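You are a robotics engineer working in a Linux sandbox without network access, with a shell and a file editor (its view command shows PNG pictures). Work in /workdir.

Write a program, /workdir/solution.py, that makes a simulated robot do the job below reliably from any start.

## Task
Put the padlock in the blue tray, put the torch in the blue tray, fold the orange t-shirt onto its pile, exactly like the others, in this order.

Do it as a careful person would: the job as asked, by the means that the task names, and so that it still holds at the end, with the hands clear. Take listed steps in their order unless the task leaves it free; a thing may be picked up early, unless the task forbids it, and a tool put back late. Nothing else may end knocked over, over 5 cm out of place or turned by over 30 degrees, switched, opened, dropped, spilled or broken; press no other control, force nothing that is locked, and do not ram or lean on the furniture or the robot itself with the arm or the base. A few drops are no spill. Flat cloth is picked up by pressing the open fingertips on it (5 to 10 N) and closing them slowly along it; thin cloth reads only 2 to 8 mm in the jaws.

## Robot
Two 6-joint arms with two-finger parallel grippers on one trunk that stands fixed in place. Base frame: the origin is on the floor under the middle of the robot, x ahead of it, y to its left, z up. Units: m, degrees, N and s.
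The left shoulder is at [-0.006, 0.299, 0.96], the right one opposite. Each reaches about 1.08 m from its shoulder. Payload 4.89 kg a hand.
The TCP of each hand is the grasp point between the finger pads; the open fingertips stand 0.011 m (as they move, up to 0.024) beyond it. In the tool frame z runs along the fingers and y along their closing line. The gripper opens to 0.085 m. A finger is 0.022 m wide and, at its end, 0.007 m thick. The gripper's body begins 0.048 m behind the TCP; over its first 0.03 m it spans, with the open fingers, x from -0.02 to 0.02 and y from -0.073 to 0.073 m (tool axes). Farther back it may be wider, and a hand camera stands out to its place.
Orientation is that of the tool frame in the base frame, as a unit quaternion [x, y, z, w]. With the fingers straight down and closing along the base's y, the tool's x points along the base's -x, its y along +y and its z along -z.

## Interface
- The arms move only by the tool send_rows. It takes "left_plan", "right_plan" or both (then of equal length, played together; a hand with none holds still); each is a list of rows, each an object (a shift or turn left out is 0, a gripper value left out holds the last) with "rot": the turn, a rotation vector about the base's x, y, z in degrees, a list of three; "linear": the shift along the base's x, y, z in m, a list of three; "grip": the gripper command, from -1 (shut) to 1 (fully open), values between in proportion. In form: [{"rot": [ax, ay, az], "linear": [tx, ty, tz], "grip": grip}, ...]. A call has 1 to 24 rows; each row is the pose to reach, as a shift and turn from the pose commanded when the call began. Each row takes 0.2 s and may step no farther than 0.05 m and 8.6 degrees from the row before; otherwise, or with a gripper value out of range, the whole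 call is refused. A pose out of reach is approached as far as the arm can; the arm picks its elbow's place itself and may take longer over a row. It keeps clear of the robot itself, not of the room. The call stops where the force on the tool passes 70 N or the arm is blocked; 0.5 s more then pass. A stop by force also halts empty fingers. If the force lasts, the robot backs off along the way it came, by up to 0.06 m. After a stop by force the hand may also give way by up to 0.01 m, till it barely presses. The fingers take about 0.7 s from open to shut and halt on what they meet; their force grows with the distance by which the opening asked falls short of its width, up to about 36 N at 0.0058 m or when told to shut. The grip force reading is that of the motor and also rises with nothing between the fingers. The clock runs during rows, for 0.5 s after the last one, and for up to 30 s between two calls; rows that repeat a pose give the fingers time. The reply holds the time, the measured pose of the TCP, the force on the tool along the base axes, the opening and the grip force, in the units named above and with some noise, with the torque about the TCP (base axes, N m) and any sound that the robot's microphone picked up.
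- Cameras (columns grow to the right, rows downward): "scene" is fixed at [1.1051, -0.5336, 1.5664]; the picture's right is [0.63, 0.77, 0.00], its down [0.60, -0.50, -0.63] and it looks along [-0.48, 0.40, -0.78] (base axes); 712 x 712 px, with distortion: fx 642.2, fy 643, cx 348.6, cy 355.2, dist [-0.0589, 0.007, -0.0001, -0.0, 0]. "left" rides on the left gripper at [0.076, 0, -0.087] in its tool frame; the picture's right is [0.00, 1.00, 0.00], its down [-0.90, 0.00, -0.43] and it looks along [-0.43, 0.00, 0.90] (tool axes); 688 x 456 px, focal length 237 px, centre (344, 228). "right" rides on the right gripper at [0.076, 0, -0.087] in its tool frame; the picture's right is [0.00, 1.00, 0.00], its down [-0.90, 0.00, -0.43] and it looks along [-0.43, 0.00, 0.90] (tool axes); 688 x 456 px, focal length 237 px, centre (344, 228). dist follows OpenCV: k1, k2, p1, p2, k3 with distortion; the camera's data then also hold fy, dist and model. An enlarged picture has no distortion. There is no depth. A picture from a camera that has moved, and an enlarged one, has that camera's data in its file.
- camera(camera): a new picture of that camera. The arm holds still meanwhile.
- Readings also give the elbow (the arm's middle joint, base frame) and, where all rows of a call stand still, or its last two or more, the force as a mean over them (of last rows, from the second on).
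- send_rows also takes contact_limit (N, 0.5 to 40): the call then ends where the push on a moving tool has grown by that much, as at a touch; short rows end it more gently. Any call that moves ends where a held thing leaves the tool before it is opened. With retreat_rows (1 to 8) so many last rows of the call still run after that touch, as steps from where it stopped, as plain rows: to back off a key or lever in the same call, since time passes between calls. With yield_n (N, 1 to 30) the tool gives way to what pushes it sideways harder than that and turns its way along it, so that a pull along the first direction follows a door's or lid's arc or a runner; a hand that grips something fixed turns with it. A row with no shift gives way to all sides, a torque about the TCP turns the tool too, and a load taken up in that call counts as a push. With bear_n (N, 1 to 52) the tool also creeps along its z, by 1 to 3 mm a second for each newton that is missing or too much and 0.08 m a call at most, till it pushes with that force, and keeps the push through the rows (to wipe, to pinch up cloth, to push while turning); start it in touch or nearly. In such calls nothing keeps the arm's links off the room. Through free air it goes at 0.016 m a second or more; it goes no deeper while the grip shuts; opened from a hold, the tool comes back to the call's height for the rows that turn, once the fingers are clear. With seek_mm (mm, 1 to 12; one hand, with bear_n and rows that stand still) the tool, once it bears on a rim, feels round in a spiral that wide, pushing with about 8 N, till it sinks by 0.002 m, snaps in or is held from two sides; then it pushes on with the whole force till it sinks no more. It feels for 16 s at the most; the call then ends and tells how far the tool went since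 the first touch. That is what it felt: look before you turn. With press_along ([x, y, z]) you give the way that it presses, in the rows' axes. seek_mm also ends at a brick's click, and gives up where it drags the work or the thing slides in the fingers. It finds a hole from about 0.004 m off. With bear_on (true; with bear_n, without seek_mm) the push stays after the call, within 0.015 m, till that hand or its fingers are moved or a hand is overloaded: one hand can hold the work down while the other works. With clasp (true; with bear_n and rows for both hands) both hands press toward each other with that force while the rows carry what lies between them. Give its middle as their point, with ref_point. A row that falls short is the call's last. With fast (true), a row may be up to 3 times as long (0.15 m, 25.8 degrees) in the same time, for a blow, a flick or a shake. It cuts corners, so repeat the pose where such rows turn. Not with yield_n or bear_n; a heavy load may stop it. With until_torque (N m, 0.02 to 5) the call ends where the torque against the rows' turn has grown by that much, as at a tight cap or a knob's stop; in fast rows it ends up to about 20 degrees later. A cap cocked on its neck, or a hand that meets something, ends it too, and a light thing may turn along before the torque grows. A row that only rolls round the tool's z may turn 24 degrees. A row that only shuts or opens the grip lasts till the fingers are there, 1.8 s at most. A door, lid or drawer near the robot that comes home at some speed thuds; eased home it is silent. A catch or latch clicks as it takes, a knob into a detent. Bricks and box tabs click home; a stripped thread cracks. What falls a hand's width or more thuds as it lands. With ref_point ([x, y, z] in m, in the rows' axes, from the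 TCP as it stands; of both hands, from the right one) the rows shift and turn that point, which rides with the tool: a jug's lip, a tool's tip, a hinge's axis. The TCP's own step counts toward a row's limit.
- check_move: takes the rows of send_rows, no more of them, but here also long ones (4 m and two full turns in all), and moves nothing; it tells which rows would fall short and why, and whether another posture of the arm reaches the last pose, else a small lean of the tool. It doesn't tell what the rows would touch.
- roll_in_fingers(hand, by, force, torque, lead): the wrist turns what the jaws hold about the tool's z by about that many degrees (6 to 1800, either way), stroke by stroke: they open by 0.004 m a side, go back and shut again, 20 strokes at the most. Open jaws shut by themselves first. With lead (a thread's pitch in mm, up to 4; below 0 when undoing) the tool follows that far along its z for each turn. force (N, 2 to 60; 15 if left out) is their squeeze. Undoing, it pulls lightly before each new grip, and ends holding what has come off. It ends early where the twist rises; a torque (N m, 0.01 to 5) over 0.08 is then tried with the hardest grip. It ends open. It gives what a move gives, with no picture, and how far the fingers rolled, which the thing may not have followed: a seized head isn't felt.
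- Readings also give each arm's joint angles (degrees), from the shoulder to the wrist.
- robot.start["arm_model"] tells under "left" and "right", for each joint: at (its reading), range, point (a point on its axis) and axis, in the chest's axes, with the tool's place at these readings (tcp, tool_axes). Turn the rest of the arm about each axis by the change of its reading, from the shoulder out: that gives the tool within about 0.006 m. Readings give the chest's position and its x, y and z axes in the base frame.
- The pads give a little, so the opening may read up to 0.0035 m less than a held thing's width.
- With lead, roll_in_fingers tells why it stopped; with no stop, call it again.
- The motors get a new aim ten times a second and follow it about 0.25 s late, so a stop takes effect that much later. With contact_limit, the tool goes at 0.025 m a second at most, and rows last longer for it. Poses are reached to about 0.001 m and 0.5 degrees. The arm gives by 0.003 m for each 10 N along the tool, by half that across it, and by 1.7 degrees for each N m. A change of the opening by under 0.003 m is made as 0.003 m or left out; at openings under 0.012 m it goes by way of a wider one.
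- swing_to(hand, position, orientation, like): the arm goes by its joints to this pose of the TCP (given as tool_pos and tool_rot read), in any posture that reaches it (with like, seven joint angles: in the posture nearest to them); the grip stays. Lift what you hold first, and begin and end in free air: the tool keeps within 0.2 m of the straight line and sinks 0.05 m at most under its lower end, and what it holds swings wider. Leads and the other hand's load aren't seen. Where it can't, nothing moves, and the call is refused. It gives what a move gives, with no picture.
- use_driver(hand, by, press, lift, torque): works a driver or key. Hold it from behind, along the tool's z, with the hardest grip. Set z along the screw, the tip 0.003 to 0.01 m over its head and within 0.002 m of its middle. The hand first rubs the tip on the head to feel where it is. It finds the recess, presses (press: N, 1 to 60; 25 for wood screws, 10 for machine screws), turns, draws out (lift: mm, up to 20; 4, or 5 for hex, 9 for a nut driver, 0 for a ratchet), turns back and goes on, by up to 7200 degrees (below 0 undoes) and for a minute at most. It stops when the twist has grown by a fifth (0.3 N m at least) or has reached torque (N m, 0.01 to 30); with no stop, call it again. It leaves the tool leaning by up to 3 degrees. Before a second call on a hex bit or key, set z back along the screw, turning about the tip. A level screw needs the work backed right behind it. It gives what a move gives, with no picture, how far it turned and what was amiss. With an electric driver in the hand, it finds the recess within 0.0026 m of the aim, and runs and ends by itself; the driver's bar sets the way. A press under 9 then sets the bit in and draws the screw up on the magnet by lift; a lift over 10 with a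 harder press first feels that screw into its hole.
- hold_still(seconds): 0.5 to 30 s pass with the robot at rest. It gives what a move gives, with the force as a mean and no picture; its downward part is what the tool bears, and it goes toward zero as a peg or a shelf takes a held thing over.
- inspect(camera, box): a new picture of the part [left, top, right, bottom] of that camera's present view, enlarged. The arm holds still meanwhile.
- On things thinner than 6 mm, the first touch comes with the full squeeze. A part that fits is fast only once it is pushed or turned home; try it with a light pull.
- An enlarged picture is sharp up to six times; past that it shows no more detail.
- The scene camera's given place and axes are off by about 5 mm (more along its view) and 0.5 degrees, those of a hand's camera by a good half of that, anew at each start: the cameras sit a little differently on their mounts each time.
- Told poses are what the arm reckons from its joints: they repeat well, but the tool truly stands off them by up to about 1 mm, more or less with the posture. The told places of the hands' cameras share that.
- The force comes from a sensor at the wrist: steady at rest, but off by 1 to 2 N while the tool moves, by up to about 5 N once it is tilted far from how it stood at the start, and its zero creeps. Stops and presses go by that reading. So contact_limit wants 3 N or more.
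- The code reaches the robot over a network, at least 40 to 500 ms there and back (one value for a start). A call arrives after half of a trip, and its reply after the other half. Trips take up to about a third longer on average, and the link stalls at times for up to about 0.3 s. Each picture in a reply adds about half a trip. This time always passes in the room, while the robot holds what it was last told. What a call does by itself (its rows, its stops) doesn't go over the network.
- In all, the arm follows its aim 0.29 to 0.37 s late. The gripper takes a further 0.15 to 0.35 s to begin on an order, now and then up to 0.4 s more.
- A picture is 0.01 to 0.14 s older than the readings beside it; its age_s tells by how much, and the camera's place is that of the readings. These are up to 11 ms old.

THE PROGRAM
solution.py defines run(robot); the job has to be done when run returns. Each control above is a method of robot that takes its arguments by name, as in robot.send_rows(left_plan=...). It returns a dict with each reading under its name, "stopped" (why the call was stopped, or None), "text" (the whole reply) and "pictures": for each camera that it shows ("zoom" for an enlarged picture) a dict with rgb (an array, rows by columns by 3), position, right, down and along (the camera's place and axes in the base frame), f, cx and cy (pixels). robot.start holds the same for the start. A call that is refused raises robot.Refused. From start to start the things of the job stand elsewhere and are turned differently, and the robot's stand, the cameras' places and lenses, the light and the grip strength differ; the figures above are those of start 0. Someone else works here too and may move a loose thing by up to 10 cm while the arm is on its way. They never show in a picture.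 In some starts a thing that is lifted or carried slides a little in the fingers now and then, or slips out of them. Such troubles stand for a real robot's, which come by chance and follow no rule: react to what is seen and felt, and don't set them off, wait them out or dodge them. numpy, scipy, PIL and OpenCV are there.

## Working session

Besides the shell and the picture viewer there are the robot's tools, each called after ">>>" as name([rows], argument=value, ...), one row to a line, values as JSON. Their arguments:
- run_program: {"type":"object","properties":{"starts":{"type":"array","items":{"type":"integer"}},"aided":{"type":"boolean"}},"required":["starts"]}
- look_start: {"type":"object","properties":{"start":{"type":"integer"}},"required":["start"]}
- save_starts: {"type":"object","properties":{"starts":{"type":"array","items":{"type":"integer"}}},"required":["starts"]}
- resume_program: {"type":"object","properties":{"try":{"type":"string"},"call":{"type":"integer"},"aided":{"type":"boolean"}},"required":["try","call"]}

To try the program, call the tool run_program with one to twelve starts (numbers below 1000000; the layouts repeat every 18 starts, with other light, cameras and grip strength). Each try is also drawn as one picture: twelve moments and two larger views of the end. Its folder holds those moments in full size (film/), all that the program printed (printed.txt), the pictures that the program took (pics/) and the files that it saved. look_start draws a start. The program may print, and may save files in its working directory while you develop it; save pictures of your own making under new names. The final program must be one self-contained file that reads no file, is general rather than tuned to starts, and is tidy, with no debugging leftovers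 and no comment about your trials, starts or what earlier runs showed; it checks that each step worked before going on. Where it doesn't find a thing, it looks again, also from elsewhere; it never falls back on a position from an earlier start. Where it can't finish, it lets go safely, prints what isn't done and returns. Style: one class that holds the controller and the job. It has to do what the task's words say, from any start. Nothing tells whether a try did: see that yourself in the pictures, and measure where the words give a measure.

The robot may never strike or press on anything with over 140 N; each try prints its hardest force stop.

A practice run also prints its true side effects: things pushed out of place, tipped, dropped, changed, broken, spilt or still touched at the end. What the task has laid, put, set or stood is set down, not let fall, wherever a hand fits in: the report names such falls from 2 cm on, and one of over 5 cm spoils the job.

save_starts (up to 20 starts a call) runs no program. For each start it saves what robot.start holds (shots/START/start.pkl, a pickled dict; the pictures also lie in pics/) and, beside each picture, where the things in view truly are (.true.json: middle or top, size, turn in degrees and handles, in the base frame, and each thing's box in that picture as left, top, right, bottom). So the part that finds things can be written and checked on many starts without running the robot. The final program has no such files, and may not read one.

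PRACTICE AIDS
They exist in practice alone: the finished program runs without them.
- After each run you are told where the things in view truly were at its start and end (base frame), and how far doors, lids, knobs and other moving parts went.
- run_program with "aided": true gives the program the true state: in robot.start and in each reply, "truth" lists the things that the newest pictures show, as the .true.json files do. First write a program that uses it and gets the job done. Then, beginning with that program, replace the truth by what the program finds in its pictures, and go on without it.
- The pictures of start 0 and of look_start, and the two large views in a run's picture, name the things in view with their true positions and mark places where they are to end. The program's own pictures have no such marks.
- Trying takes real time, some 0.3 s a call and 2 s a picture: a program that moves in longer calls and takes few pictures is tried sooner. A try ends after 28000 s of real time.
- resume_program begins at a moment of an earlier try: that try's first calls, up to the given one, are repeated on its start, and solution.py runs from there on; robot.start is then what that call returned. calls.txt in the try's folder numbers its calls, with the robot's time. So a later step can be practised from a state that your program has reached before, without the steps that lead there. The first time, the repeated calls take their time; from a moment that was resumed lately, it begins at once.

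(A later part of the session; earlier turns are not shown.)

```bash
cd /workdir && sed -n 1,420p core.py
```

```text
"""Puts the padlock and the torch in the blue tray, then folds the orange t-shirt onto its pile."""
import contextlib
import itertools

import cv2
import numpy as np
from scipy import ndimage
from scipy.spatial.transform import Rotation as Rot

HANDS = ("left", "right")
SIDE = {"left": 1, "right": -1}
OTHER = {"left": "right", "right": "left"}
UP = np.array([0.0, 0.0, 1.0])
TABLE = 0.74
OPEN, PINCH = 0.085, 0.045
JOINT_LOW = np.array([-165, -90, 8, -60, 14, -170])
JOINT_HIGH = np.array([165, 107, 155, 268, 160, 170])
ARMS_APART = 0.027
FINGER_OUTLINE = np.array([(0, 456), (95, 340), (165, 322), (208, 283), (238, 257), (272, 257), (272, 298),
                           (247, 347), (258, 400), (285, 377), (344, 377), (344, 456)])
THINGS = {"padlock": dict(height=0.019, width=0.042, length=0.038, overhang=0.015),
          "torch": dict(height=0.028, width=0.042, length=0.062, overhang=0.0)}
TRAY_RIM, TRAY_FLOOR, TRAY_INSIDE = 0.035, 0.004, np.array([0.16, 0.12])
CARRY = 0.053
PILE_LENGTH, PILE_WIDTH, PILE_HEIGHT = 0.35, 0.28, 0.03
PILE_OUTLINE = np.array([(0.179, 0.141), (0.174, 0.142)])
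SHIRT_LENGTH, NECK_DEPTH = 0.68, 0.025
BY_NECK, BY_SLEEVE = (0.036, -0.147), (0.11, -0.28)
COLLAR_SHOWS, COLLAR_IS_PLAIN = 0.0168, 0.02
NECK_FITS, NECK_MAY_FIT, TUCK = 0.0032, 0.0047, 0.02
NEAREST_AXIS, FOLD_LINE, ALL_LAYERS = 0.203, 0.136, 0.0037
NEAT, NEAT_ENOUGH = 0.02, 0.025
PATIENCE = 1200
TO_AND_FRO = ((0.124, 0.314), (0.266, 0.208), (0.21, 0.236), (0.154, 0.251), (0.116, 0.237), (-0.096, 0.04), (-0.12, 0.025))
HALF_NECK = np.array([(0, 0), (0.001, 0.02), (0.006, 0.042), (0.014, 0.06), (0.024, 0.075), (0.009, 0.089), (-0.016, 0.16)])


class Setback(Exception):
    """A step did not work out; the caller looks again and starts over."""


# ---------------------------------------------------------------- geometry

def unit(v):
    v = np.asarray(v, float)
    return v / (np.linalg.norm(v) + 1e-12)


def at(p, z):
    return np.array([p[0], p[1], z], float)


def heading(v):
    return np.degrees(np.arctan2(v[1], v[0]))


def toward(angle):
    return np.array([np.cos(np.radians(angle)), np.sin(np.radians(angle)), 0.0])


def wrap(angle, period=360):
    return (angle + period / 2) % period - period / 2


def gap(a, b):
    return float(np.hypot(a[0] - b[0], a[1] - b[1]))


def turned(yaw=0.0, lean=0.0):
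    """Fingers down, closing across the heading yaw, their tips leaning toward it."""
    return Rot.from_euler("ZY", [yaw, 180 - lean], degrees=True)


def shoulder(hand):
    return np.array([0.06, 0.42 * SIDE[hand], 0.96])


def joints(hand, position, rotation):
    """The arm's six angles for a tool pose, elbow up, or None beyond its reach."""
    side, axes = SIDE[hand], rotation.as_matrix()
    along = axes[:, 2]
    wrist = position - 0.242 * along - shoulder(hand)
    radius = np.hypot(wrist[0], wrist[1])
    if radius < 0.2:
        return None
    swing = np.arctan2(wrist[1], wrist[0]) + side * np.arcsin(0.134 / radius)
    outward = np.array([np.cos(swing), np.sin(swing), 0.0])
    sideways = np.array([-outward[1], outward[0], 0.0])
    rise = np.arctan2(along @ outward, -along[2])
    link = outward * np.cos(rise) + UP * np.sin(rise)
    out, up = wrist @ outward - 0.1 * np.cos(rise), wrist[2] - 0.1 * np.sin(rise)
    bend = (out ** 2 + up ** 2 - 0.425 ** 2 - 0.392 ** 2) / (2 * 0.425 * 0.392)
    if abs(bend) > 1:
        return None
    elbow = np.arccos(bend)
    lift = np.arctan2(out, up) - np.arctan2(0.392 * np.sin(elbow), 0.425 + 0.392 * np.cos(elbow))
    roll = np.arctan2(side * (link @ axes[:, 1]) * -1, -link @ axes[:, 0])
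    return np.degrees([-side * swing, lift, elbow, rise + lift + elbow, np.arccos(-side * along @ sideways), roll])


def reachable(hand, position, rotation, elbow=8):
    q = joints(hand, position, rotation)
    return q is not None and q[2] > elbow and bool(np.all(q > JOINT_LOW) and np.all(q < JOINT_HIGH))


def arm_outline(hand, position, rotation):
    """Points along the arm, the hand and its camera for a tool pose, and the radius of the part at each."""
    swing, lift, bend = joints(hand, position, rotation)[:3]
    outward, inward = toward(-SIDE[hand] * swing), toward(-SIDE[hand] * (swing + 90))
    upper, fore = (outward * np.sin(angle) + UP * np.cos(angle) for angle in np.radians([lift, lift + bend]))
    elbow, along = shoulder(hand) + 0.425 * upper, rotation.apply(UP)
    wrist = elbow + 0.392 * fore
    chain = [shoulder(hand) + 0.137 * inward, elbow + 0.137 * inward, elbow, wrist, wrist + 0.134 * inward,
             position - 0.242 * along, position - 0.06 * along, position + 0.02 * along]
    links = [*zip(chain, chain[1:]), position + rotation.apply([[0.076, 0, -0.087], [0.03, 0, -0.1]])]
    return np.vstack([np.linspace(*link, 8) for link in links]), np.repeat([0.06, 0.06, 0.05, 0.05, 0.05, 0.05, 0.03, 0.03], 8)


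def arms_gap(poses):
    """The room that is left between the two arms at these tool poses."""
    (first, first_radii), (second, second_radii) = (arm_outline(hand, *poses[hand]) for hand in HANDS)
    return (np.linalg.norm(first[:, None] - second, axis=2) - first_radii[:, None] - second_radii).min()


def attitude(hand, position, rotation):
    """A rotation as the fingers' lean along x and y and their twist, counted within the wrist's range."""
    along = rotation.apply(UP)
    lean = np.degrees(np.arccos(np.clip(-along[2], -1, 1))) * unit(along[:2])
    upright = Rot.from_rotvec([lean[1], -lean[0], 0], degrees=True).inv() * rotation
    outward = heading(position - shoulder(hand)) + 10 * SIDE[hand]
    return np.array([*lean, outward + wrap(heading(upright.apply([-1.0, 0, 0])) - outward)])


def from_attitude(values):
    values = np.asarray(values, float)
    x, y, twist = np.moveaxis(values, -1, 0)
    return (Rot.from_rotvec(np.stack([y, -x, 0 * x], -1), degrees=True)
            * Rot.from_euler("ZY", np.stack([twist, 0 * twist + 180], -1), degrees=True))


def held(hand, position, twist, least=0.0):
    """The nearest pose with this twist; it leans outward no more than the arm's reach calls for."""
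    outward = unit((np.array(position, float) - shoulder(hand))[:2])
    leans = np.arange(least, 80, 4.0)
    rotations = from_attitude(np.column_stack([np.outer(leans, outward), np.full(len(leans), twist)]))
    for short in np.arange(0, 0.5, 0.01):
        place = position - short * at(outward, 0)
        for elbow in (32, 14):
            for index in range(len(leans)):
                if reachable(hand, place, rotations[index], elbow):
                    return place, rotations[index]
    raise Setback("a place is out of reach")


def above(hand, position, rotation):
    """A pose from which the hand can come down to this one."""
    return held(hand, position + 0.14 * UP, attitude(hand, position, rotation)[2])


def tips_at(hand, spot, twist, least=0.0):
    """The pose that holds the shut fingertips at spot."""
    rotation = held(hand, spot + 0.02 * UP, twist, least)[1]
    lean = np.degrees(np.arccos(min(1, -rotation.apply(UP)[2])))
    return held(hand, spot - tip_length(0) * rotation.apply(UP), twist, lean)


def span(z):
    """How far from its shoulder's axis a hand can hold cloth at this height."""
    return np.sqrt(1.045 ** 2 - (z - 0.93) ** 2)


def farthest(hand, y, z):
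    """The greatest x at which a hand can hold cloth at this y and height."""
    return shoulder(hand)[0] + np.sqrt(max(0, span(z) ** 2 - (y - shoulder(hand)[1]) ** 2))


def pinch_pose(hand, spot, facing, opening, prefer=None, floor=TABLE, least=0):
    """The pose with both fingertips on the floor at spot, closing as nearly as may be across the heading facing.

    Given a heading to prefer, the hand may also be turned by half a turn toward it.
    """
    outward = heading(at(spot, 0) - shoulder(hand))
    for swerve in sorted(range(-90, 90, 10), key=abs):
        yaws = [facing + swerve]
        if prefer is not None:
            yaws = sorted((yaws[0], yaws[0] + 180), key=lambda yaw: abs(wrap(yaw - prefer)))
        for yaw, lean in itertools.product(yaws, range(least, 45, 4)):
            rotation = turned(yaw, lean * np.sign(np.cos(np.radians(yaw - outward))))
            position = tcp_for(at(spot, floor), rotation, opening)
            if (reachable(hand, position, rotation, 20) and reachable(hand, position + 0.06 * UP, rotation, 12)
                    and abs(joints(hand, position, rotation)[5]) < 158):
                return position, rotation
    raise Setback("a place is out of reach")


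def tip_length(opening):
    """How far the fingertips stand beyond the TCP at this opening."""
    return 0.024 - 0.057 + np.sqrt(0.057 ** 2 - (opening / 2 - 0.005) ** 2)


def tcp_for(spot, rotation, opening):
    """The TCP at which the lowest edge of the fingertips is at spot."""
    along, across = rotation.apply(UP), rotation.apply([1.0, 0.0, 0.0])
    return spot - along * tip_length(opening) + 0.011 * across * np.clip(across[2] * 8, -1, 1)


def grasp_point(hold, place, rotation, floor):
    """The TCP for this hold on a thing that lies at place, with the fingertips just clear of its floor."""
    along = rotation.apply(UP)
    height = tcp_for(at(place, floor + 0.004), rotation, hold["width"])[2]
    middle = at(place, floor + hold["height"] / 2 + 0.002)
    return middle + along * (height - middle[2]) / along[2]


# ---------------------------------------------------------------- pictures

def project(picture, points):
    rays = points - picture["position"]
    depth = rays @ picture["along"]
    ahead = np.maximum(depth, 1e-3)
    x, y = rays @ picture["right"] / ahead, rays @ picture["down"] / ahead
    if "dist" in picture:
        r2 = np.minimum(x * x + y * y, 3)
        stretch = 1 + picture["dist"][0] * r2 + picture["dist"][1] * r2 ** 2
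        x, y = x * stretch, y * stretch
    column = np.where(depth > 1e-3, picture["cx"] + picture["f"] * x - 0.5, -1e4)
    return np.stack([column, picture["cy"] + picture.get("fy", picture["f"]) * y - 0.5], -1)


def plan_view(picture, low, high, cell, z=TABLE):
    """The picture laid on the level z: rows run along x, columns along y, from the corner low."""
    x, y = np.meshgrid(np.arange(low[0], high[0], cell), np.arange(low[1], high[1], cell), indexing="ij")
    pixels = project(picture, np.stack([x, y, np.full_like(x, z)], -1)).astype(np.float32)
    clear = picture.get("clear", np.ones(picture["rgb"].shape[:2], np.uint8))
    return dict(rgb=cv2.remap(picture["rgb"], pixels, None, cv2.INTER_LINEAR),
                seen=cv2.remap(clear, pixels, None, cv2.INTER_NEAREST) > 0,
                low=np.array(low[:2], float), cell=cell, x=x, y=y)


def channels(view):
    return cv2.split(cv2.GaussianBlur(view["rgb"], (0, 0), 0.8).astype(np.float32))


def colour_mask(view, name, darkness=0.55):
    r, g, b = channels(view)
    if name == "cloth":
        mask = (r > 1.5 * g) & (r > 1.8 * b) & (r - g > 12) & (g > 0.75 * b)
    elif name == "tray":
        mask = (b > 1.5 * r) & (b > 1.2 * g) & (b - r > 14)
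    elif name == "button":
        mask = (r > 1.6 * g) & (r > 1.6 * b) & (r - g > 12) & (g < 1.3 * b + 4)
    elif name == "padlock":
        mask = (g > 1.4 * b) & (r > 0.95 * g) & (r < 1.55 * g) & (g - b > 16)
    else:
        plain = view["seen"] & (np.abs(r - b) < 0.25 * g)
        grey = np.percentile(g[plain], 60) if plain.any() else 0
        mask = (g < darkness * grey) & (np.abs(r - b) < 8 + 0.25 * g) & ~grown(colour_mask(view, "tray"), 1)
    return mask & view["seen"]


def pieces(view, mask, least):
    """The mask's connected parts of at least that area, holes filled, the largest first."""
    outlines = cv2.findContours(mask.astype(np.uint8), cv2.RETR_EXTERNAL, cv2.CHAIN_APPROX_NONE)[0]
    found = []
    for outline in outlines:
        area = cv2.contourArea(outline) * view["cell"] ** 2
        if area >= least:
            filled = cv2.drawContours(np.zeros(mask.shape, np.uint8), [outline], 0, 1, -1) > 0
            found.append(dict(area=area, mask=filled, outline=view["low"] + outline[:, 0, ::-1] * view["cell"]))
    return sorted(found, key=lambda piece: -piece["area"])


def rectangle(points):
    """The least rectangle round the points: its middle, the heading of its long side, length and width."""
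    middle, (first, second), angle = cv2.minAreaRect((points * 1000).astype(np.float32))
    if first < second:
        first, second, angle = second, first, angle + 90
    return dict(middle=np.array(middle) / 1000, yaw=wrap(angle, 180), length=first / 1000, width=second / 1000)


def patch(view, middle, yaw, length, width):
    """The cells of a view that lie in a rectangle."""
    c, s = toward(yaw)[:2]
    dx, dy = view["x"] - middle[0], view["y"] - middle[1]
    return (np.abs(dx * c + dy * s) < length / 2) & (np.abs(dy * c - dx * s) < width / 2)


def grown(mask, cells):
    size = 2 * int(cells) + 1
    return cv2.dilate(mask.astype(np.uint8), cv2.getStructuringElement(cv2.MORPH_ELLIPSE, (size, size))) > 0


def shrunk(mask, cells):
    return ~grown(~mask, cells)


def find_tray(picture, low, high, cell):
    view = plan_view(picture, low, high, cell, TABLE + TRAY_RIM)
    for piece in pieces(view, shrunk(grown(colour_mask(view, "tray"), 2), 2), 0.012):
        box = rectangle(piece["outline"])
        if 0.155 < box["length"] < 0.21 and 0.115 < box["width"] < 0.17:
            return box
    return None


def refit_tray(picture, tray):
    """The tray's place from a picture that shows only a part of it, or None if it shows too little."""
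    view = plan_view(picture, tray["middle"] - 0.24, tray["middle"] + 0.24, 0.002, TABLE + TRAY_RIM)
    blue = colour_mask(view, "tray")
    for piece in pieces(view, blue, 0.002):
        blue |= piece["mask"]
    votes = np.where(blue, 1, -1).astype(np.float32) * view["seen"]
    middle = np.array(votes.shape) // 2
    best = (0.003 / 0.002 ** 2, None)
    for turn in (0, -3, 3, -6, 6, -10, 10, -15, 15, -21, 21, -28, 28):
        shape = patch(view, view["low"] + middle * 0.002, tray["yaw"] + turn, 0.17, 0.13)
        shape = shape[middle[0] - 55:middle[0] + 56, middle[1] - 55:middle[1] + 56]
        score = cv2.matchTemplate(votes, shape.astype(np.float32), cv2.TM_CCORR)
        rows, columns = np.indices(score.shape) + 55
        score -= 2 * np.hypot(rows - middle[0], columns - middle[1]) + 6 * abs(turn)
        index = np.unravel_index(np.argmax(score), score.shape)
        if score[index] > best[0]:
            best = (score[index], dict(tray, middle=view["low"] + (np.array(index) + 55) * 0.002, yaw=tray["yaw"] + turn))
    return best[1]


def find_torch_top(view):
    """The torch by its red button and the pale lens beside it, both set in a dark body; None if they do not show."""
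    green, cell = channels(view)[1], view["cell"]
    smooth = cv2.GaussianBlur(green, (0, 0), 0.004 / cell)
    probes = np.array([(along, side * across) for side in (-1, 1) for along, across in (
        (0.012, 0.004), (0.002, 0.013), (0.018, 0.015), (0.031, 0.017), (0.044, 0.012))])
    for piece in pieces(view, colour_mask(view, "button"), 0.00002):
        frames = [dict(middle=piece["outline"].mean(axis=0), yaw=yaw) for yaw in range(0, 360, 6)]
        shades = [(lookup(view, smooth, placed(frame, 0.031)), lookup(view, green, placed(frame, probes[:, :1], probes[:, 1:])).mean())
                  for frame in frames]
        (lens, body), frame = max(zip(shades, frames), key=lambda entry: entry[0][0] / (entry[0][1] + 8))
        button, centre = frame["middle"], placed(frame, 0.031)
        if piece["area"] > 0.0002 or lens < 1.7 * body + 10 or np.any(centre < view["low"] + 0.02) or np.any(
                centre > (view["x"].max() - 0.02, view["y"].max() - 0.02)):
            continue
        for _ in range(3):
            disc = np.hypot(view["x"] - centre[0], view["y"] - centre[1]) < 0.0155
            pale = disc & (green > (lens + body) / 2)
            centre = np.array([view["x"][pale].mean(), view["y"][pale].mean()])
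        if 0.0003 < pale.sum() * cell ** 2 < 0.00065 and abs(gap(centre, button) - 0.031) < 0.005 and view["seen"][disc].all():
            return dict(middle=0.6 * centre + 0.4 * button, yaw=heading(centre - button))
    return None


def find_thing(picture, name, low, high, cell):
    """The padlock's body or the torch: its middle and the heading of its length."""
    size = THINGS[name]
    view = plan_view(picture, low, high, cell, TABLE + size["height"] - 0.0015)
    top = find_torch_top(view) if name == "torch" else None
    if top:
        return top
    masks = [shrunk(grown(colour_mask(view, name, darkness), 0.003 / cell), 0.003 / cell)
             for darkness in ((0.55, 0.44, 0.35, 0.28) if name == "torch" else (None,))]
    best, least = None, 0.025 if name == "torch" else 0.05
    for mask in masks:
        for piece in pieces(view, mask, 0.3 * size["width"] * size["length"]):
            box = rectangle(piece["outline"])
            misfit = (abs(box["length"] - max(size["length"], size["width"]))
                      + abs(box["width"] - min(size["length"], size["width"])))
            inside = np.all(box["middle"] > view["low"] + 0.03) and np.all(box["middle"] < np.array(high) - 0.03)
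            solid = mask[piece["mask"]].mean() > 0.6 and view["seen"][grown(piece["mask"], 2)].all()
            if misfit < least and inside and solid:
                best, least = box, misfit
    if best is not None and name == "padlock":
        red = channels(view)[0]
        edges = np.hypot(cv2.Sobel(red, -1, 1, 0), cv2.Sobel(red, -1, 0, 1)) * ~grown(masks[0], 0.003 / cell)
        best["yaw"] = max((best["yaw"] + turn for turn in (0, 90, 180, 270)), key=lambda yaw: np.percentile(edges[
            patch(view, best["middle"] + 0.036 * toward(yaw)[:2], yaw, 0.022, 0.034)], 60))
    return best


def find_pile(picture, low, high, cell, yaws=range(-90, 90, 5), height=PILE_HEIGHT):
    """The folded pile: the place where a rectangle of its size covers smooth cloth and has bare table round it."""
    view = plan_view(picture, low, high, cell, TABLE + height)
    cloth = colour_mask(view, "cloth")
    shade = np.log(channels(view)[0] + 10)
    rough = cv2.blur(np.abs(shade - cv2.blur(shade, (5, 5))) * shrunk(cloth, 3), (5, 5)) > 0.02
    inner = np.where(cloth, np.where(rough, -0.5, 1), -1).astype(np.float32) * view["seen"]
    outer = (view["seen"] & ~cloth).astype(np.float32)
    reach = int(0.27 / cell)
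    inner, outer = (cv2.copyMakeBorder(votes, *[reach] * 4, cv2.BORDER_CONSTANT) for votes in (inner, outer))
    steps = np.arange(-reach, reach + 1) * cell
    stencil = dict(zip("xy", np.meshgrid(steps, steps, indexing="ij")))
    best = (0.7 * PILE_LENGTH * PILE_WIDTH / cell ** 2, None)
    for yaw in yaws:
        body = patch(stencil, (0, 0), yaw, PILE_LENGTH, PILE_WIDTH)
        rim = patch(stencil, (0, 0), yaw, PILE_LENGTH + 0.06, PILE_WIDTH + 0.06) & ~body
        score = (cv2.matchTemplate(inner, body.astype(np.float32), cv2.TM_CCORR)
                 + cv2.matchTemplate(outer, rim.astype(np.float32), cv2.TM_CCORR) / 2)
        index = np.unravel_index(np.argmax(score), score.shape)
        if score[index] > best[0]:
            best = (score[index], dict(middle=view["low"] + np.array(index) * cell, yaw=float(yaw),
                                       length=PILE_LENGTH, width=PILE_WIDTH))
    return best[1]


def corners(box):
    along, across = toward(box["yaw"])[:2] * box["length"] / 2, toward(box["yaw"] + 90)[:2] * box["width"] / 2
    return box["middle"] + np.array([along + across, along - across, -along - across, -along + across])


def find_near_edge(views):
    """The x of the table's edge on the robot's side: the nearest long straight step in brightness."""
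    steps = []
    for view in views:
        grey = np.log(channels(view)[1] + 8)
        step = np.zeros_like(grey)
        step[2:-2] = np.clip(grey[4:] - grey[:-4], -0.15, 0.15)
        steps.append(np.where(shrunk(view["seen"], 3), step, 0))
    profile = np.abs(np.hstack(steps).sum(axis=1))
    xs = views[0]["x"][:, 0]
    profile[xs > 0.72] = 0
    profile = ndimage.uniform_filter1d(profile, 3)
    return float(xs[np.argmax(profile)])
```

```bash
cd /workdir && sed -n 420,900p core.py
```

```text
    return float(xs[np.argmax(profile)])


def find_left_end(picture, edge, tray):
    """The y at which the table ends beyond the tray."""
    y = tray["middle"][1]
    view = plan_view(picture, (edge + 0.03, y + 0.1), (edge + 0.45, y + 0.75), 0.0025)
    grey = np.log(channels(view)[1] + 8)
    step = np.zeros_like(grey)
    step[:, 2:-2] = np.clip(grey[:, 4:] - grey[:, :-4], -0.15, 0.15)
    profile = np.abs((step * shrunk(view["seen"], 3)).mean(axis=0))
    return float(view["y"][0, np.argmax(profile > 0.6 * profile.max())])


def trace(line, spacing):
    """Evenly spaced points along a polyline."""
    lengths = np.concatenate([[0], np.cumsum(np.linalg.norm(np.diff(line, axis=0), axis=1))])
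    steps = np.arange(spacing / 2, lengths[-1], spacing)
    return np.column_stack([np.interp(steps, lengths, line[:, axis]) for axis in (0, 1)])


def lookup(view, values, points):
    cells = np.rint((points - view["low"]) / view["cell"]).astype(int)
    return values[np.clip(cells[..., 0], 0, values.shape[0] - 1), np.clip(cells[..., 1], 0, values.shape[1] - 1)]


def placed(frame, along, across=0.0):
    """The point at these offsets from a frame's origin."""
    return frame["middle"] + along * toward(frame["yaw"])[:2] + across * toward(frame["yaw"] + 90)[:2]


def extreme(outline, direction):
    return outline[np.argmax(outline @ np.asarray(direction, float)[:2])]


def nearest_on(outline, spot):
    return outline[np.argmin(np.linalg.norm(outline - spot, axis=1))]


def find_neck(view, expected, spread=40):
    """Where the outline fits the back neckline with its two peaks: its middle, the heading it opens to, the misfit."""
    shape = trace(np.vstack([HALF_NECK[:0:-1] * (1, -1), HALF_NECK]), 0.007)
    tangents = np.gradient(shape, axis=0)
    normals = tangents[:, ::-1] * (1, -1) / np.linalg.norm(tangents, axis=1, keepdims=True)
    probes = np.stack([shape + 0.005 * normals, shape - 0.005 * normals])
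    mask = view["shirt"]["mask"]
    distance = (ndimage.distance_transform_edt(~mask) - ndimage.distance_transform_edt(mask)) * view["cell"]
    distance[~view["known"]] = np.nan

    def best_of(anchors, yaws):
        axes = np.array([[toward(yaw)[:2], toward(yaw + 90)[:2]] for yaw in yaws])
        values = lookup(view, distance, anchors[:, None, None, None] + probes @ axes[:, None])
        misses = (np.abs(values[:, :, 0] - 0.006) + np.abs(values[:, :, 1] + 0.006)) / 2
        misfit = np.nan_to_num(np.minimum(misses, 0.01), nan=0.007).mean(axis=2)
        anchor, turn = np.unravel_index(np.argmin(misfit), misfit.shape)
        return dict(middle=anchors[anchor], yaw=float(yaws[turn]), misfit=float(misfit[anchor, turn]))

    rough = best_of(view["shirt"]["outline"][::2], expected + np.arange(-spread, spread + 1, 4))
    shifts = np.mgrid[-3:4, -3:4].reshape(2, -1).T * 0.0015
    return best_of(rough["middle"] + shifts, rough["yaw"] + np.arange(-3, 4))


def on_shirt(neck, down, across=0.0):
    """The point of the shirt that lies this far down from the neck's peaks and across from its middle."""
    return placed(neck, NECK_DEPTH - down, across)


def find_collar(picture, guess, reach, z):
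    """The neck's frame near a guess, by the dark seam of the front collar, with that seam's contrast."""
    cell, size = 0.0015, 80
    view = plan_view(picture, guess["middle"] - reach - size * cell, guess["middle"] + reach + size * cell, cell, z)
    shade = np.log(view["rgb"][..., 0] + np.float32(10))
    dips = np.clip(cv2.GaussianBlur(shade, (0, 0), 3.5) - cv2.GaussianBlur(shade, (0, 0), 0.8), -0.035, 0.035)
    angles = np.radians(np.linspace(-72, 72, 120))[:, None]
    seam = placed(dict(guess, middle=0), 0.02 - 0.103 * np.cos(angles), 0.087 * np.sin(angles))
    stencil = np.zeros((2 * size + 1, 2 * size + 1), np.float32)
    np.add.at(stencil, tuple(np.rint(seam / cell).astype(int).T + size), 1 / len(seam))
    score = cv2.matchTemplate(dips * shrunk(colour_mask(view, "cloth"), 4), stencil, cv2.TM_CCORR)
    index = np.unravel_index(np.argmax(score), score.shape)
    return dict(middle=view["low"] + (np.array(index) + size) * cell, yaw=guess["yaw"], contrast=float(score[index]))


def covers(view, neck, top, bottom, width):
    """Whether the shirt fills this stretch down from its neck, as far as that can be seen."""
    body = patch(view, on_shirt(neck, (top + bottom) / 2), neck["yaw"], bottom - top, width) & view["known"]
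    return body.any() and view["shirt"]["mask"][body].mean() > 0.98


def find_front(view):
    """The neck's frame if the seam of the front collar shows at the shirt's right end, else None."""
    mask = view["shirt"]["mask"]
    points = np.column_stack([view["x"][mask], view["y"][mask]])
    guess = np.array([points[:, 0].mean(), points[:, 1].min() + 0.03])
    neck = max((find_collar(view["pictures"]["right"], dict(middle=guess, yaw=yaw), 0.1, TABLE + 0.005)
                for yaw in (-105, -95, -85)), key=lambda neck: neck["contrast"])
    for _ in range(2):
        lower = np.abs(in_frame(neck, points)[:, 0] + 0.48) < 0.14
        if lower.any():
            neck["yaw"] = heading(neck["middle"] - points[lower].mean(axis=0))
    return neck if neck["contrast"] > COLLAR_IS_PLAIN else None


def lies_flat(view, neck, slack):
    """Whether the body lies spread out below this neck, with no more than slack lost in wrinkles or flaps."""
    outline = view["shirt"]["outline"]
    tops, bottoms = ends_of(outline, neck, (-0.15, 0.15))
    lost = SHIRT_LENGTH - shoulder_drop(0.15) - (bottoms - tops) - (0, TUCK / 2)
    return (lost.max() < slack and side_of(outline, neck, 1, [-0.11])[0] > 0.29 - 1.5 * slack
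            and covers(view, neck, 0.08, 0.63, 0.41))


def find_corners(view, leg=0.036):
    """The outline's sharp convex corners, each with the points that follow it along either side."""
    outline = view["shirt"]["outline"]
    ring = trace(ndimage.gaussian_filter1d(np.vstack([outline, outline[:1]]), 1.5, axis=0, mode="wrap"), 0.003)
    reach = int(leg / 0.003)
    arriving, leaving = ring - np.roll(ring, reach, 0), np.roll(ring, -reach, 0) - ring
    turn = wrap(heading(leaving.T) - heading(arriving.T))
    turn *= np.sign(turn.sum())
    sharpest = (turn == ndimage.maximum_filter1d(turn, 2 * reach, mode="wrap")) & (turn > 50)
    return [dict(tip=ring[index], turn=turn[index], sides=(np.roll(ring, -index, 0), np.roll(ring, -index - 1, 0)[::-1]))
            for index in np.flatnonzero(sharpest & lookup(view, view["known"], ring))]


def find_hem_corner(view, ends, neck):
    """A free corner of the hem, and which of the ends its straight edge runs to; (None, None) if there is none."""
    all_corners = [corner for corner in find_corners(view) if neck is None or gap(corner["tip"], neck["middle"]) > 0.12]
    found = [(np.inf, None, None)]
    for corner in all_corners:
        name = min(ends, key=lambda end: gap(ends[end], corner["tip"]))
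        line = ends[name] - corner["tip"]
        on_cuff = any(gap(side[index], other["tip"]) < 0.002 and gap(corner["tip"], other["tip"]) > 0.0028 * index
                      for other in all_corners for side in corner["sides"] for index in range(30, min(62, len(side))))
        if on_cuff or not (0.26 < np.linalg.norm(line) < 0.54 and 55 < corner["turn"] < 125):
            continue
        for side in corner["sides"]:
            leg = side[:66] - corner["tip"]
            swerve = abs(wrap(heading(leg[-1]) - heading(line)))
            if swerve < 20 and np.abs(leg @ toward(heading(leg[-1]) + 90)[:2]).max() < 0.015:
                found.append((swerve + abs(corner["turn"] - 90) / 2, corner["tip"], name))
    return min(found, key=lambda entry: entry[0])[1:]


def hem_is_near(view):
    """Whether the shirt lies like a T, its body toward the robot and its sleeves spread out beyond."""
    outline = view["shirt"]["outline"]
    frame = dict(middle=outline.min(axis=0), yaw=0.0)
    left, right = (side_of(outline, frame, side, (0.05, 0.13, 0.21)) for side in (1, -1))
    return (np.all(np.abs(left - right - 0.465) < 0.035) and np.ptp(left) < 0.03
            and min(right.min(), np.ptp(outline[:, 1]) - left.max()) > 0.07)


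def near_corner(outline, neck, down, across, rise):
    """The outline's corner about this place of the shirt, on the side nearer to the robot, or None."""
    side = -np.sign(toward(neck["yaw"] + 90)[0])
    near = np.linalg.norm(outline - on_shirt(neck, down, side * across), axis=1) < 0.18
    return extreme(outline[near], side * toward(neck["yaw"] + 90) + rise * toward(neck["yaw"])) if near.any() else None


def face_up(view, neck):
    return find_collar(view["pictures"]["right"], neck, 0.025, TABLE + 0.005)["contrast"] > COLLAR_SHOWS


def inward_at(view, spot, radius=0.06):
    """The direction in which the cloth lies from a point of its outline."""
    near = view["shirt"]["mask"] & (np.hypot(view["x"] - spot[0], view["y"] - spot[1]) < radius)
    return unit([view["x"][near].mean() - spot[0], view["y"][near].mean() - spot[1]])


def in_frame(frame, points):
    return (points - frame["middle"]) @ np.array([toward(frame["yaw"])[:2], toward(frame["yaw"] + 90)[:2]]).T


def side_of(outline, frame, side, stations):
    """How far the outline reaches to this side of a frame's axis, at these stations along it."""
    along, across = in_frame(frame, outline).T
    near = np.abs(along - np.asarray(stations)[:, None]) < 0.008
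    return side * np.where(near, side * across, -np.inf).max(axis=1)


def ends_of(outline, neck, stations):
    """How far down from the neck's peaks the outline begins and ends, at these stations across the shirt."""
    return [NECK_DEPTH + side_of(outline, dict(neck, yaw=neck["yaw"] + 90), side, stations) for side in (-1, 1)]


def shoulder_drop(across):
    """How far down from the neck's peaks the shoulder lies at this distance from the middle."""
    return np.interp(np.abs(across), (0.089, 0.208), (0.016, 0.058))


def half_line(outline, neck):
    """The near and the far end of the line across the flat shirt's middle, just inside its sides."""
    tops, bottoms = ends_of(outline, neck, (-0.15, 0.15))
    tops[1] -= np.clip(-np.diff(bottoms - tops)[0] - 0.005, 0, TUCK)
    downs = (tops + bottoms - shoulder_drop(0.15)) / 2 + 0.004
    return [on_shirt(neck, down, side_of(outline, neck, side, [-0.345])[0] - 0.022 * side) for down, side in zip(downs, (-1, 1))]


class Job:
    def __init__(self, robot):
        self.robot = robot
        self.now = robot.start
        self.overview = []
        self.tray = self.pile = self.homes = None
        self.edge = self.end = None
        self.low = self.high = self.centre = None
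        self.loaded = False
        self.turns = 0

    # ------------------------------------------------------------ moving

    def position(self, hand):
        return np.array(self.now[hand + "_tool_pos"])

    def rotation(self, hand):
        return Rot.from_quat(self.now[hand + "_tool_rot"])

    def opening(self, hand):
        return self.now[hand + "_gripper_width"]

    def send(self, **plan):
        try:
            self.now = self.robot.send_rows(**plan)
        except self.robot.Refused as refusal:
            raise Setback(f"a move was refused ({refusal})") from refusal
        return self.now["stopped"]

    def move(self, step=0.048, rest=0, **ways):
        """Goes through waypoints (position, rotation, opening); None keeps a value. Returns why it stopped."""
        options = {key: ways.pop(key) for key in list(ways) if key not in HANDS}
        ways = {hand: way if isinstance(way, list) else [way] for hand, way in ways.items()}
        turn = 8.2
        if step > 0.05:
            options["fast"] = True
            turn = min(22.0, 200 * step)
        poses = {hand: [(self.position(hand), self.rotation(hand), None)] for hand in ways}
        for index in range(max(map(len, ways.values()))):
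            legs, count = {}, 1
            for hand, way in ways.items():
                position, rotation, opening = (*(way[index] if index < len(way) else ()), None, None, None)[:3]
                start, facing = poses[hand][-1][:2]
                position = start if position is None else np.array(position, float)
                first, last = attitude(hand, start, facing), attitude(hand, position, facing if rotation is None else rotation)
                probe = from_attitude(np.linspace(first, last, 9))
                legs[hand] = (start, position, first, last, opening)
                count = max(count, int(np.ceil(np.linalg.norm(position - start) / step)),
                            int(np.ceil(8 * np.degrees((probe[1:] * probe[:-1].inv()).magnitude().max()) / turn)))
            for hand, (start, position, first, last, opening) in legs.items():
                poses[hand] += [(start + (position - start) * share, from_attitude(first + (last - first) * share), opening)
                                for share in np.arange(1, count + 1) / count]
        return self.play({hand: way[1:] + [(*way[-1][:2], None)] * rest for hand, way in poses.items()}, options)

    def play(self, poses, options):
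        total = len(next(iter(poses.values())))
        origin = {hand: (self.position(hand), self.rotation(hand)) for hand in poses}
        for first in range(0, total, 24):
            plan = {}
            for hand in poses:
                start, facing = origin[hand]
                rows = plan[hand + "_plan"] = []
                for position, rotation, opening in poses[hand][first:first + 24]:
                    rows.append({"linear": (position - start).tolist(),
                                 "rot": (rotation * facing.inv()).as_rotvec(degrees=True).tolist()})
                    if opening is not None:
                        rows[-1]["grip"] = float(np.clip(2 * opening / OPEN - 1, -1, 1))
                    origin[hand] = (position, rotation)
            if self.send(**plan, **options):
                break
        return self.now["stopped"]

    def travel(self, **goals):
        return self.move(0.1, **goals)

    def twist(self, hand):
        return attitude(hand, self.position(hand), self.rotation(hand))[2]

    def grip(self, hand, opening):
        return self.move(**{hand: (None, None, opening)})

    # ------------------------------------------------------------ looking

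    def picture(self, camera):
        picture = dict(self.robot.camera(camera=camera)["pictures"][camera])
        if camera in HANDS:
            clear = np.ones(picture["rgb"].shape[:2], np.uint8)
            if self.opening(camera) > OPEN - 0.006:
                mirrored = np.array([clear.shape[1], 0]) + FINGER_OUTLINE * (-1, 1)
                cv2.fillPoly(clear, [FINGER_OUTLINE], 0)
                cv2.fillPoly(clear, [mirrored], 0)
            else:
                clear[232:] = 0
            picture["clear"] = clear
        return picture

    def viewpoint(self, hand, spot, height, yaw=0.0):
        """A pose that holds the hand's camera as nearly as it can straight over the spot."""
        away = unit(at(spot, 0) - at(shoulder(hand), 0))
        for back in np.arange(0, 0.7, 0.02):
            camera = at(spot, TABLE + height) - back * away
            slant = np.degrees(np.arctan2(back * away @ toward(yaw), height))
            for extra in (-8, -3):
                rotation = turned(yaw, slant + extra)
                position = camera - rotation.apply([0.076, 0, -0.087])
                if reachable(hand, position, rotation, 18):
                    return position, rotation, OPEN
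        raise Setback("no place to look from")

    def park(self, hand):
        return np.array([0.5, 0.55 * SIDE[hand], 1.2]), turned(0, 10), OPEN

    def survey(self):
        """Finds the table's edges, the tray and the pile from above."""
        self.travel(**{hand: (np.array([0.6, y, 1.33]), turned(0, 8), OPEN)
                       for hand, y in (("left", 0.3), ("right", -0.5))})
        self.overview = pictures = [self.picture(hand) for hand in HANDS]
        self.edge = find_near_edge([plan_view(picture, (0.36, y - 0.4), (0.76, y + 0.4), 0.0025)
                                    for picture, y in zip(pictures, (0.1, -0.4))])
        self.pile = self.search(lambda picture, low, high, _: find_pile(picture, (low[0], -1.25), high, 0.005), pictures[::-1])
        self.tray = self.search(find_tray, pictures)
        if self.pile is None or self.tray is None:
            raise Setback("the tray or the pile is not to be seen")
        self.end = find_left_end(pictures[0], self.edge, self.tray)

    # ------------------------------------------------------------ padlock and torch

    def search(self, finder, pictures=()):
        """Runs a finder over the table on the given pictures, then on new ones from other places."""
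        low, high = (self.edge - 0.02, -1.1), (self.edge + 0.6, 0.95)
        for picture in pictures:
            found = finder(picture, low, high, 0.002)
            if found:
                return found
        for hand, y in (("left", 0.3), ("left", 0.6), ("left", 0.0), ("right", -0.3), ("right", -0.7)):
            self.travel(**{hand: self.viewpoint(hand, (self.edge + 0.2, y), 0.45), OTHER[hand]: self.park(OTHER[hand])})
            found = finder(self.picture(hand), low, high, 0.002) or finder(self.picture("scene"), low, high, 0.002)
            if found:
                return found
        return None

    def look_closely(self, hand, finder, rough, height):
        """Looks from straight above, again while the thing is not under the camera."""
        for _ in range(3):
            self.travel(**{hand: self.viewpoint(hand, rough["middle"], height)})
            found = finder(self.picture(hand), rough["middle"] - 0.22, rough["middle"] + 0.22, 0.001)
            if found is None:
                raise Setback("lost sight of it")
            if gap(found["middle"], rough["middle"]) < 0.03:
                break
            rough = found
        return found

    def carry_plan(self, hand, hold, end):
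        """The tool's rotations for taking a thing and for setting it down level at this end of the tray, or None."""
        least, plan, yaw = np.inf, None, self.tray["yaw"] + hold["lies"]
        for lean, take, put in itertools.product((0, 8, -8, 16, -16, 24, -24, 32, -32), (0, 180), (0, 180)):
            poses = [(at(place, TABLE + rise), turned(angle, lean)) for rise in (0.02, 0.12)
                     for place, angle in ((hold["middle"], hold["yaw"] + take), (self.tray_spot(end), yaw + put))]
            if all(reachable(hand, *pose, 20) for pose in poses):
                cost = 8 * abs(lean) + sum(abs(joints(hand, *pose)[5]) for pose in poses) / 8
                if cost < least:
                    least, plan = cost, (poses[0][1], poses[1][1])
        return plan

    def beyond_tray(self, name, thing):
        """How far a thing stands out over the tray's inside, along the tray and across it."""
        size = THINGS[name]
        footprint = dict(middle=placed(thing, size["overhang"]), yaw=thing["yaw"],
                         length=size["length"] + 2 * size["overhang"] - 0.01, width=size["width"] - 0.012)
        points = in_frame(self.tray, corners(footprint))
        return (points - np.clip(points, -TRAY_INSIDE / 2, TRAY_INSIDE / 2)).sum(axis=0) / 2

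    def nudge(self, hand, thing, excess):
        """Sweeps a thing that leans on the tray's rim into the tray with the fingertips."""
        outward = unit(placed(self.tray, *excess) - self.tray["middle"])
        rim = placed(self.tray, *np.where(excess == 0, in_frame(self.tray, placed(thing, 0.01)), np.sign(excess) * TRAY_INSIDE / 2))
        poses = [pinch_pose(hand, rim + out * outward, heading(outward), 0.025, 0, TABLE + TRAY_RIM + 0.002)
                 for out in (0.055, -0.008)]
        self.travel(**{hand: (poses[0][0] + 0.05 * UP, poses[0][1], 0.025)})
        self.move(**{hand: poses[0]}, contact_limit=6)
        self.move(**{hand: poses[1]}, contact_limit=8)
        self.move(**{hand: (self.position(hand) + 0.08 * UP,)})

    def tray_spot(self, end):
        along = toward(90 + wrap(self.tray["yaw"] - 90, 180))[:2]
        return self.tray["middle"] + 0.033 * end * along

    def put_in_tray(self, name, end, count):
        def finder(picture, low, high, cell):
            return find_thing(picture, name, low, high, cell)

        pictures, choice = () if count else self.overview, count % 3 == 2
        thing, tray = self.search(finder, pictures), self.search(find_tray, pictures)
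        if thing is None or tray is None:
            raise Setback(f"the {name} or the tray is not to be seen")
        self.tray = tray
        hand = "left" if self.carry_plan("left", self.holds(name, thing)[choice], end) else "right"
        if self.position(OTHER[hand])[1] * SIDE[hand] > -0.4:
            self.travel(**{OTHER[hand]: self.park(OTHER[hand])})
        self.tray = self.look_closely(hand, find_tray, tray, 0.3)
        thing = self.look_closely(hand, finder, thing, 0.24)
        excess = self.beyond_tray(name, thing)
        if np.abs(excess).max() < 0.002:
            return
        if np.all(np.abs(in_frame(self.tray, thing["middle"])) < TRAY_INSIDE / 2 + 0.01):
            self.nudge(hand, thing, excess)
            raise Setback(f"the {name} leaned on the tray's rim")
        hold = self.holds(name, thing)[choice]
        take, put = self.carry_plan(hand, hold, end) or (None, None)
        if take is None:
            raise Setback(f"the {name} is out of reach")
        self.pick_up(hand, hold, take, finder, thing["middle"])
        self.set_down(hand, hold, end, put, (put * take.inv()).apply(toward(hold["yaw"]))[:2])
        self.travel(**{hand: self.viewpoint(hand, self.tray["middle"], 0.3)})
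        picture = self.picture(hand)
        self.tray = refit_tray(picture, self.tray) or self.tray
        thing = finder(picture, self.tray["middle"] - 0.2, self.tray["middle"] + 0.2, 0.001)
        if thing is None or np.abs(self.beyond_tray(name, thing)).max() > 0.002:
            raise Setback(f"the {name} is not in the tray")

    def holds(self, name, thing):
        """The holds on a thing's sides and on its ends; first the one that leaves the fingers clear of the tray."""
        def room(hold):
            fingers = in_frame(self.tray, corners(dict(hold, length=0.022, width=hold["width"] + 0.036)))
            return min(0.008, (np.abs(fingers) - TRAY_INSIDE / 2).max(axis=1).min())

        sides = dict(THINGS[name], name=name, middle=thing["middle"], yaw=thing["yaw"], lies=90)
        ends = dict(sides, middle=placed(thing, sides["overhang"]), yaw=thing["yaw"] + 90, lies=0,
                    width=sides["length"] + 2 * sides["overhang"], overhang=0.0)
        return sorted((sides, ends), key=room, reverse=True)

    def pick_up(self, hand, hold, take, finder, middle):
        """Takes the thing that was seen at middle, if it is still there, and notes how wide it reads in the jaws."""
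        wide, grasp = min(OPEN, hold["width"] + 0.022), grasp_point(hold, hold["middle"], take, TABLE)
        self.travel(**{hand: (grasp + 0.07 * UP, take, OPEN)})
        again = finder(self.picture(hand), middle - 0.15, middle + 0.15, 0.001)
        if again is None or gap(again["middle"], middle) > 0.012:
            raise Setback(f"the {hold['name']} has been moved")
        self.move(**{hand: [(grasp + 0.05 * UP, take, wide), (grasp + 0.036 * UP, take)]}, rest=1)
        touched = self.move(**{hand: (grasp, take)}, contact_limit=6)
        if not touched:
            self.grip(hand, 0)
        if touched or not -0.018 < self.opening(hand) - hold["width"] < 0.007:
            self.move(**{hand: [(None, None, wide), (grasp + 0.1 * UP, take)]})
            raise Setback(f"the {hold['name']} did not come between the jaws")
        hold["width"] = self.opening(hand)
        self.carry(hand, hold, [(grasp + 0.02 * UP, take), (grasp + CARRY * UP, take)])

    def set_down(self, hand, hold, end, put, pointing):
        """Carries the thing just over the tray's rim, checks where the tray is now, and lowers it to a touch."""
        for _ in range(4):
            place = self.tray_spot(end) - hold["overhang"] * pointing
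            goal = grasp_point(hold, place, put, TABLE + TRAY_FLOOR)
            self.carry(hand, hold, (goal + (CARRY - TRAY_FLOOR) * UP, put))
            tray = (refit_tray(self.picture(hand), self.tray)
                    or find_tray(self.picture("scene"), self.tray["middle"] - 0.3, self.tray["middle"] + 0.3, 0.002) or self.tray)
            if gap(tray["middle"], self.tray["middle"]) < 0.008 and abs(wrap(tray["yaw"] - self.tray["yaw"], 180)) < 5:
                break
            twist = Rot.from_euler("z", wrap(tray["yaw"] - self.tray["yaw"], 180), degrees=True)
            put, pointing, self.tray = twist * put, twist.apply(at(pointing, 0))[:2], tray
        self.move(**{hand: (goal - 0.004 * UP, put)}, contact_limit=5)
        if self.opening(hand) > 0.02 and self.position(hand)[2] > goal[2] + 0.018:
            self.move(**{hand: (self.position(hand) + 0.006 * UP,)})
            inward = unit(at(self.tray["middle"] - place, 0))
            self.move(**{hand: (self.position(hand) + 0.012 * inward,)})
            self.move(**{hand: (goal + 0.012 * inward - 0.004 * UP, put)}, contact_limit=5)
        here = self.position(hand)
        self.move(**{hand: [(None, None, hold["width"] + 0.014), (), (here + 0.02 * UP,), (here + 0.1 * UP,)]})

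    def carry(self, hand, hold, way):
        self.move(**{hand: way})
        if self.now["stopped"] or self.opening(hand) < hold["width"] - 0.009:
            if self.opening(hand) > hold["width"] - 0.009:
                self.move(**{hand: (self.position(hand) - CARRY * UP,)}, contact_limit=5)
            self.move(**{hand: [(None, None, hold["width"] + 0.015), (self.position(hand) + 0.1 * UP,)]})
            raise Setback(f"the {hold['name']} slipped out of the jaws")

    # ------------------------------------------------------------ cloth

    def cloth_view(self, *pictures, z=TABLE + 0.005):
        """A plan of the table with the shirt's outline; the pile's place is left out."""
        low, high = (self.edge - 0.1, self.low - 0.3), (self.edge + 0.7, self.high + 0.2)
```

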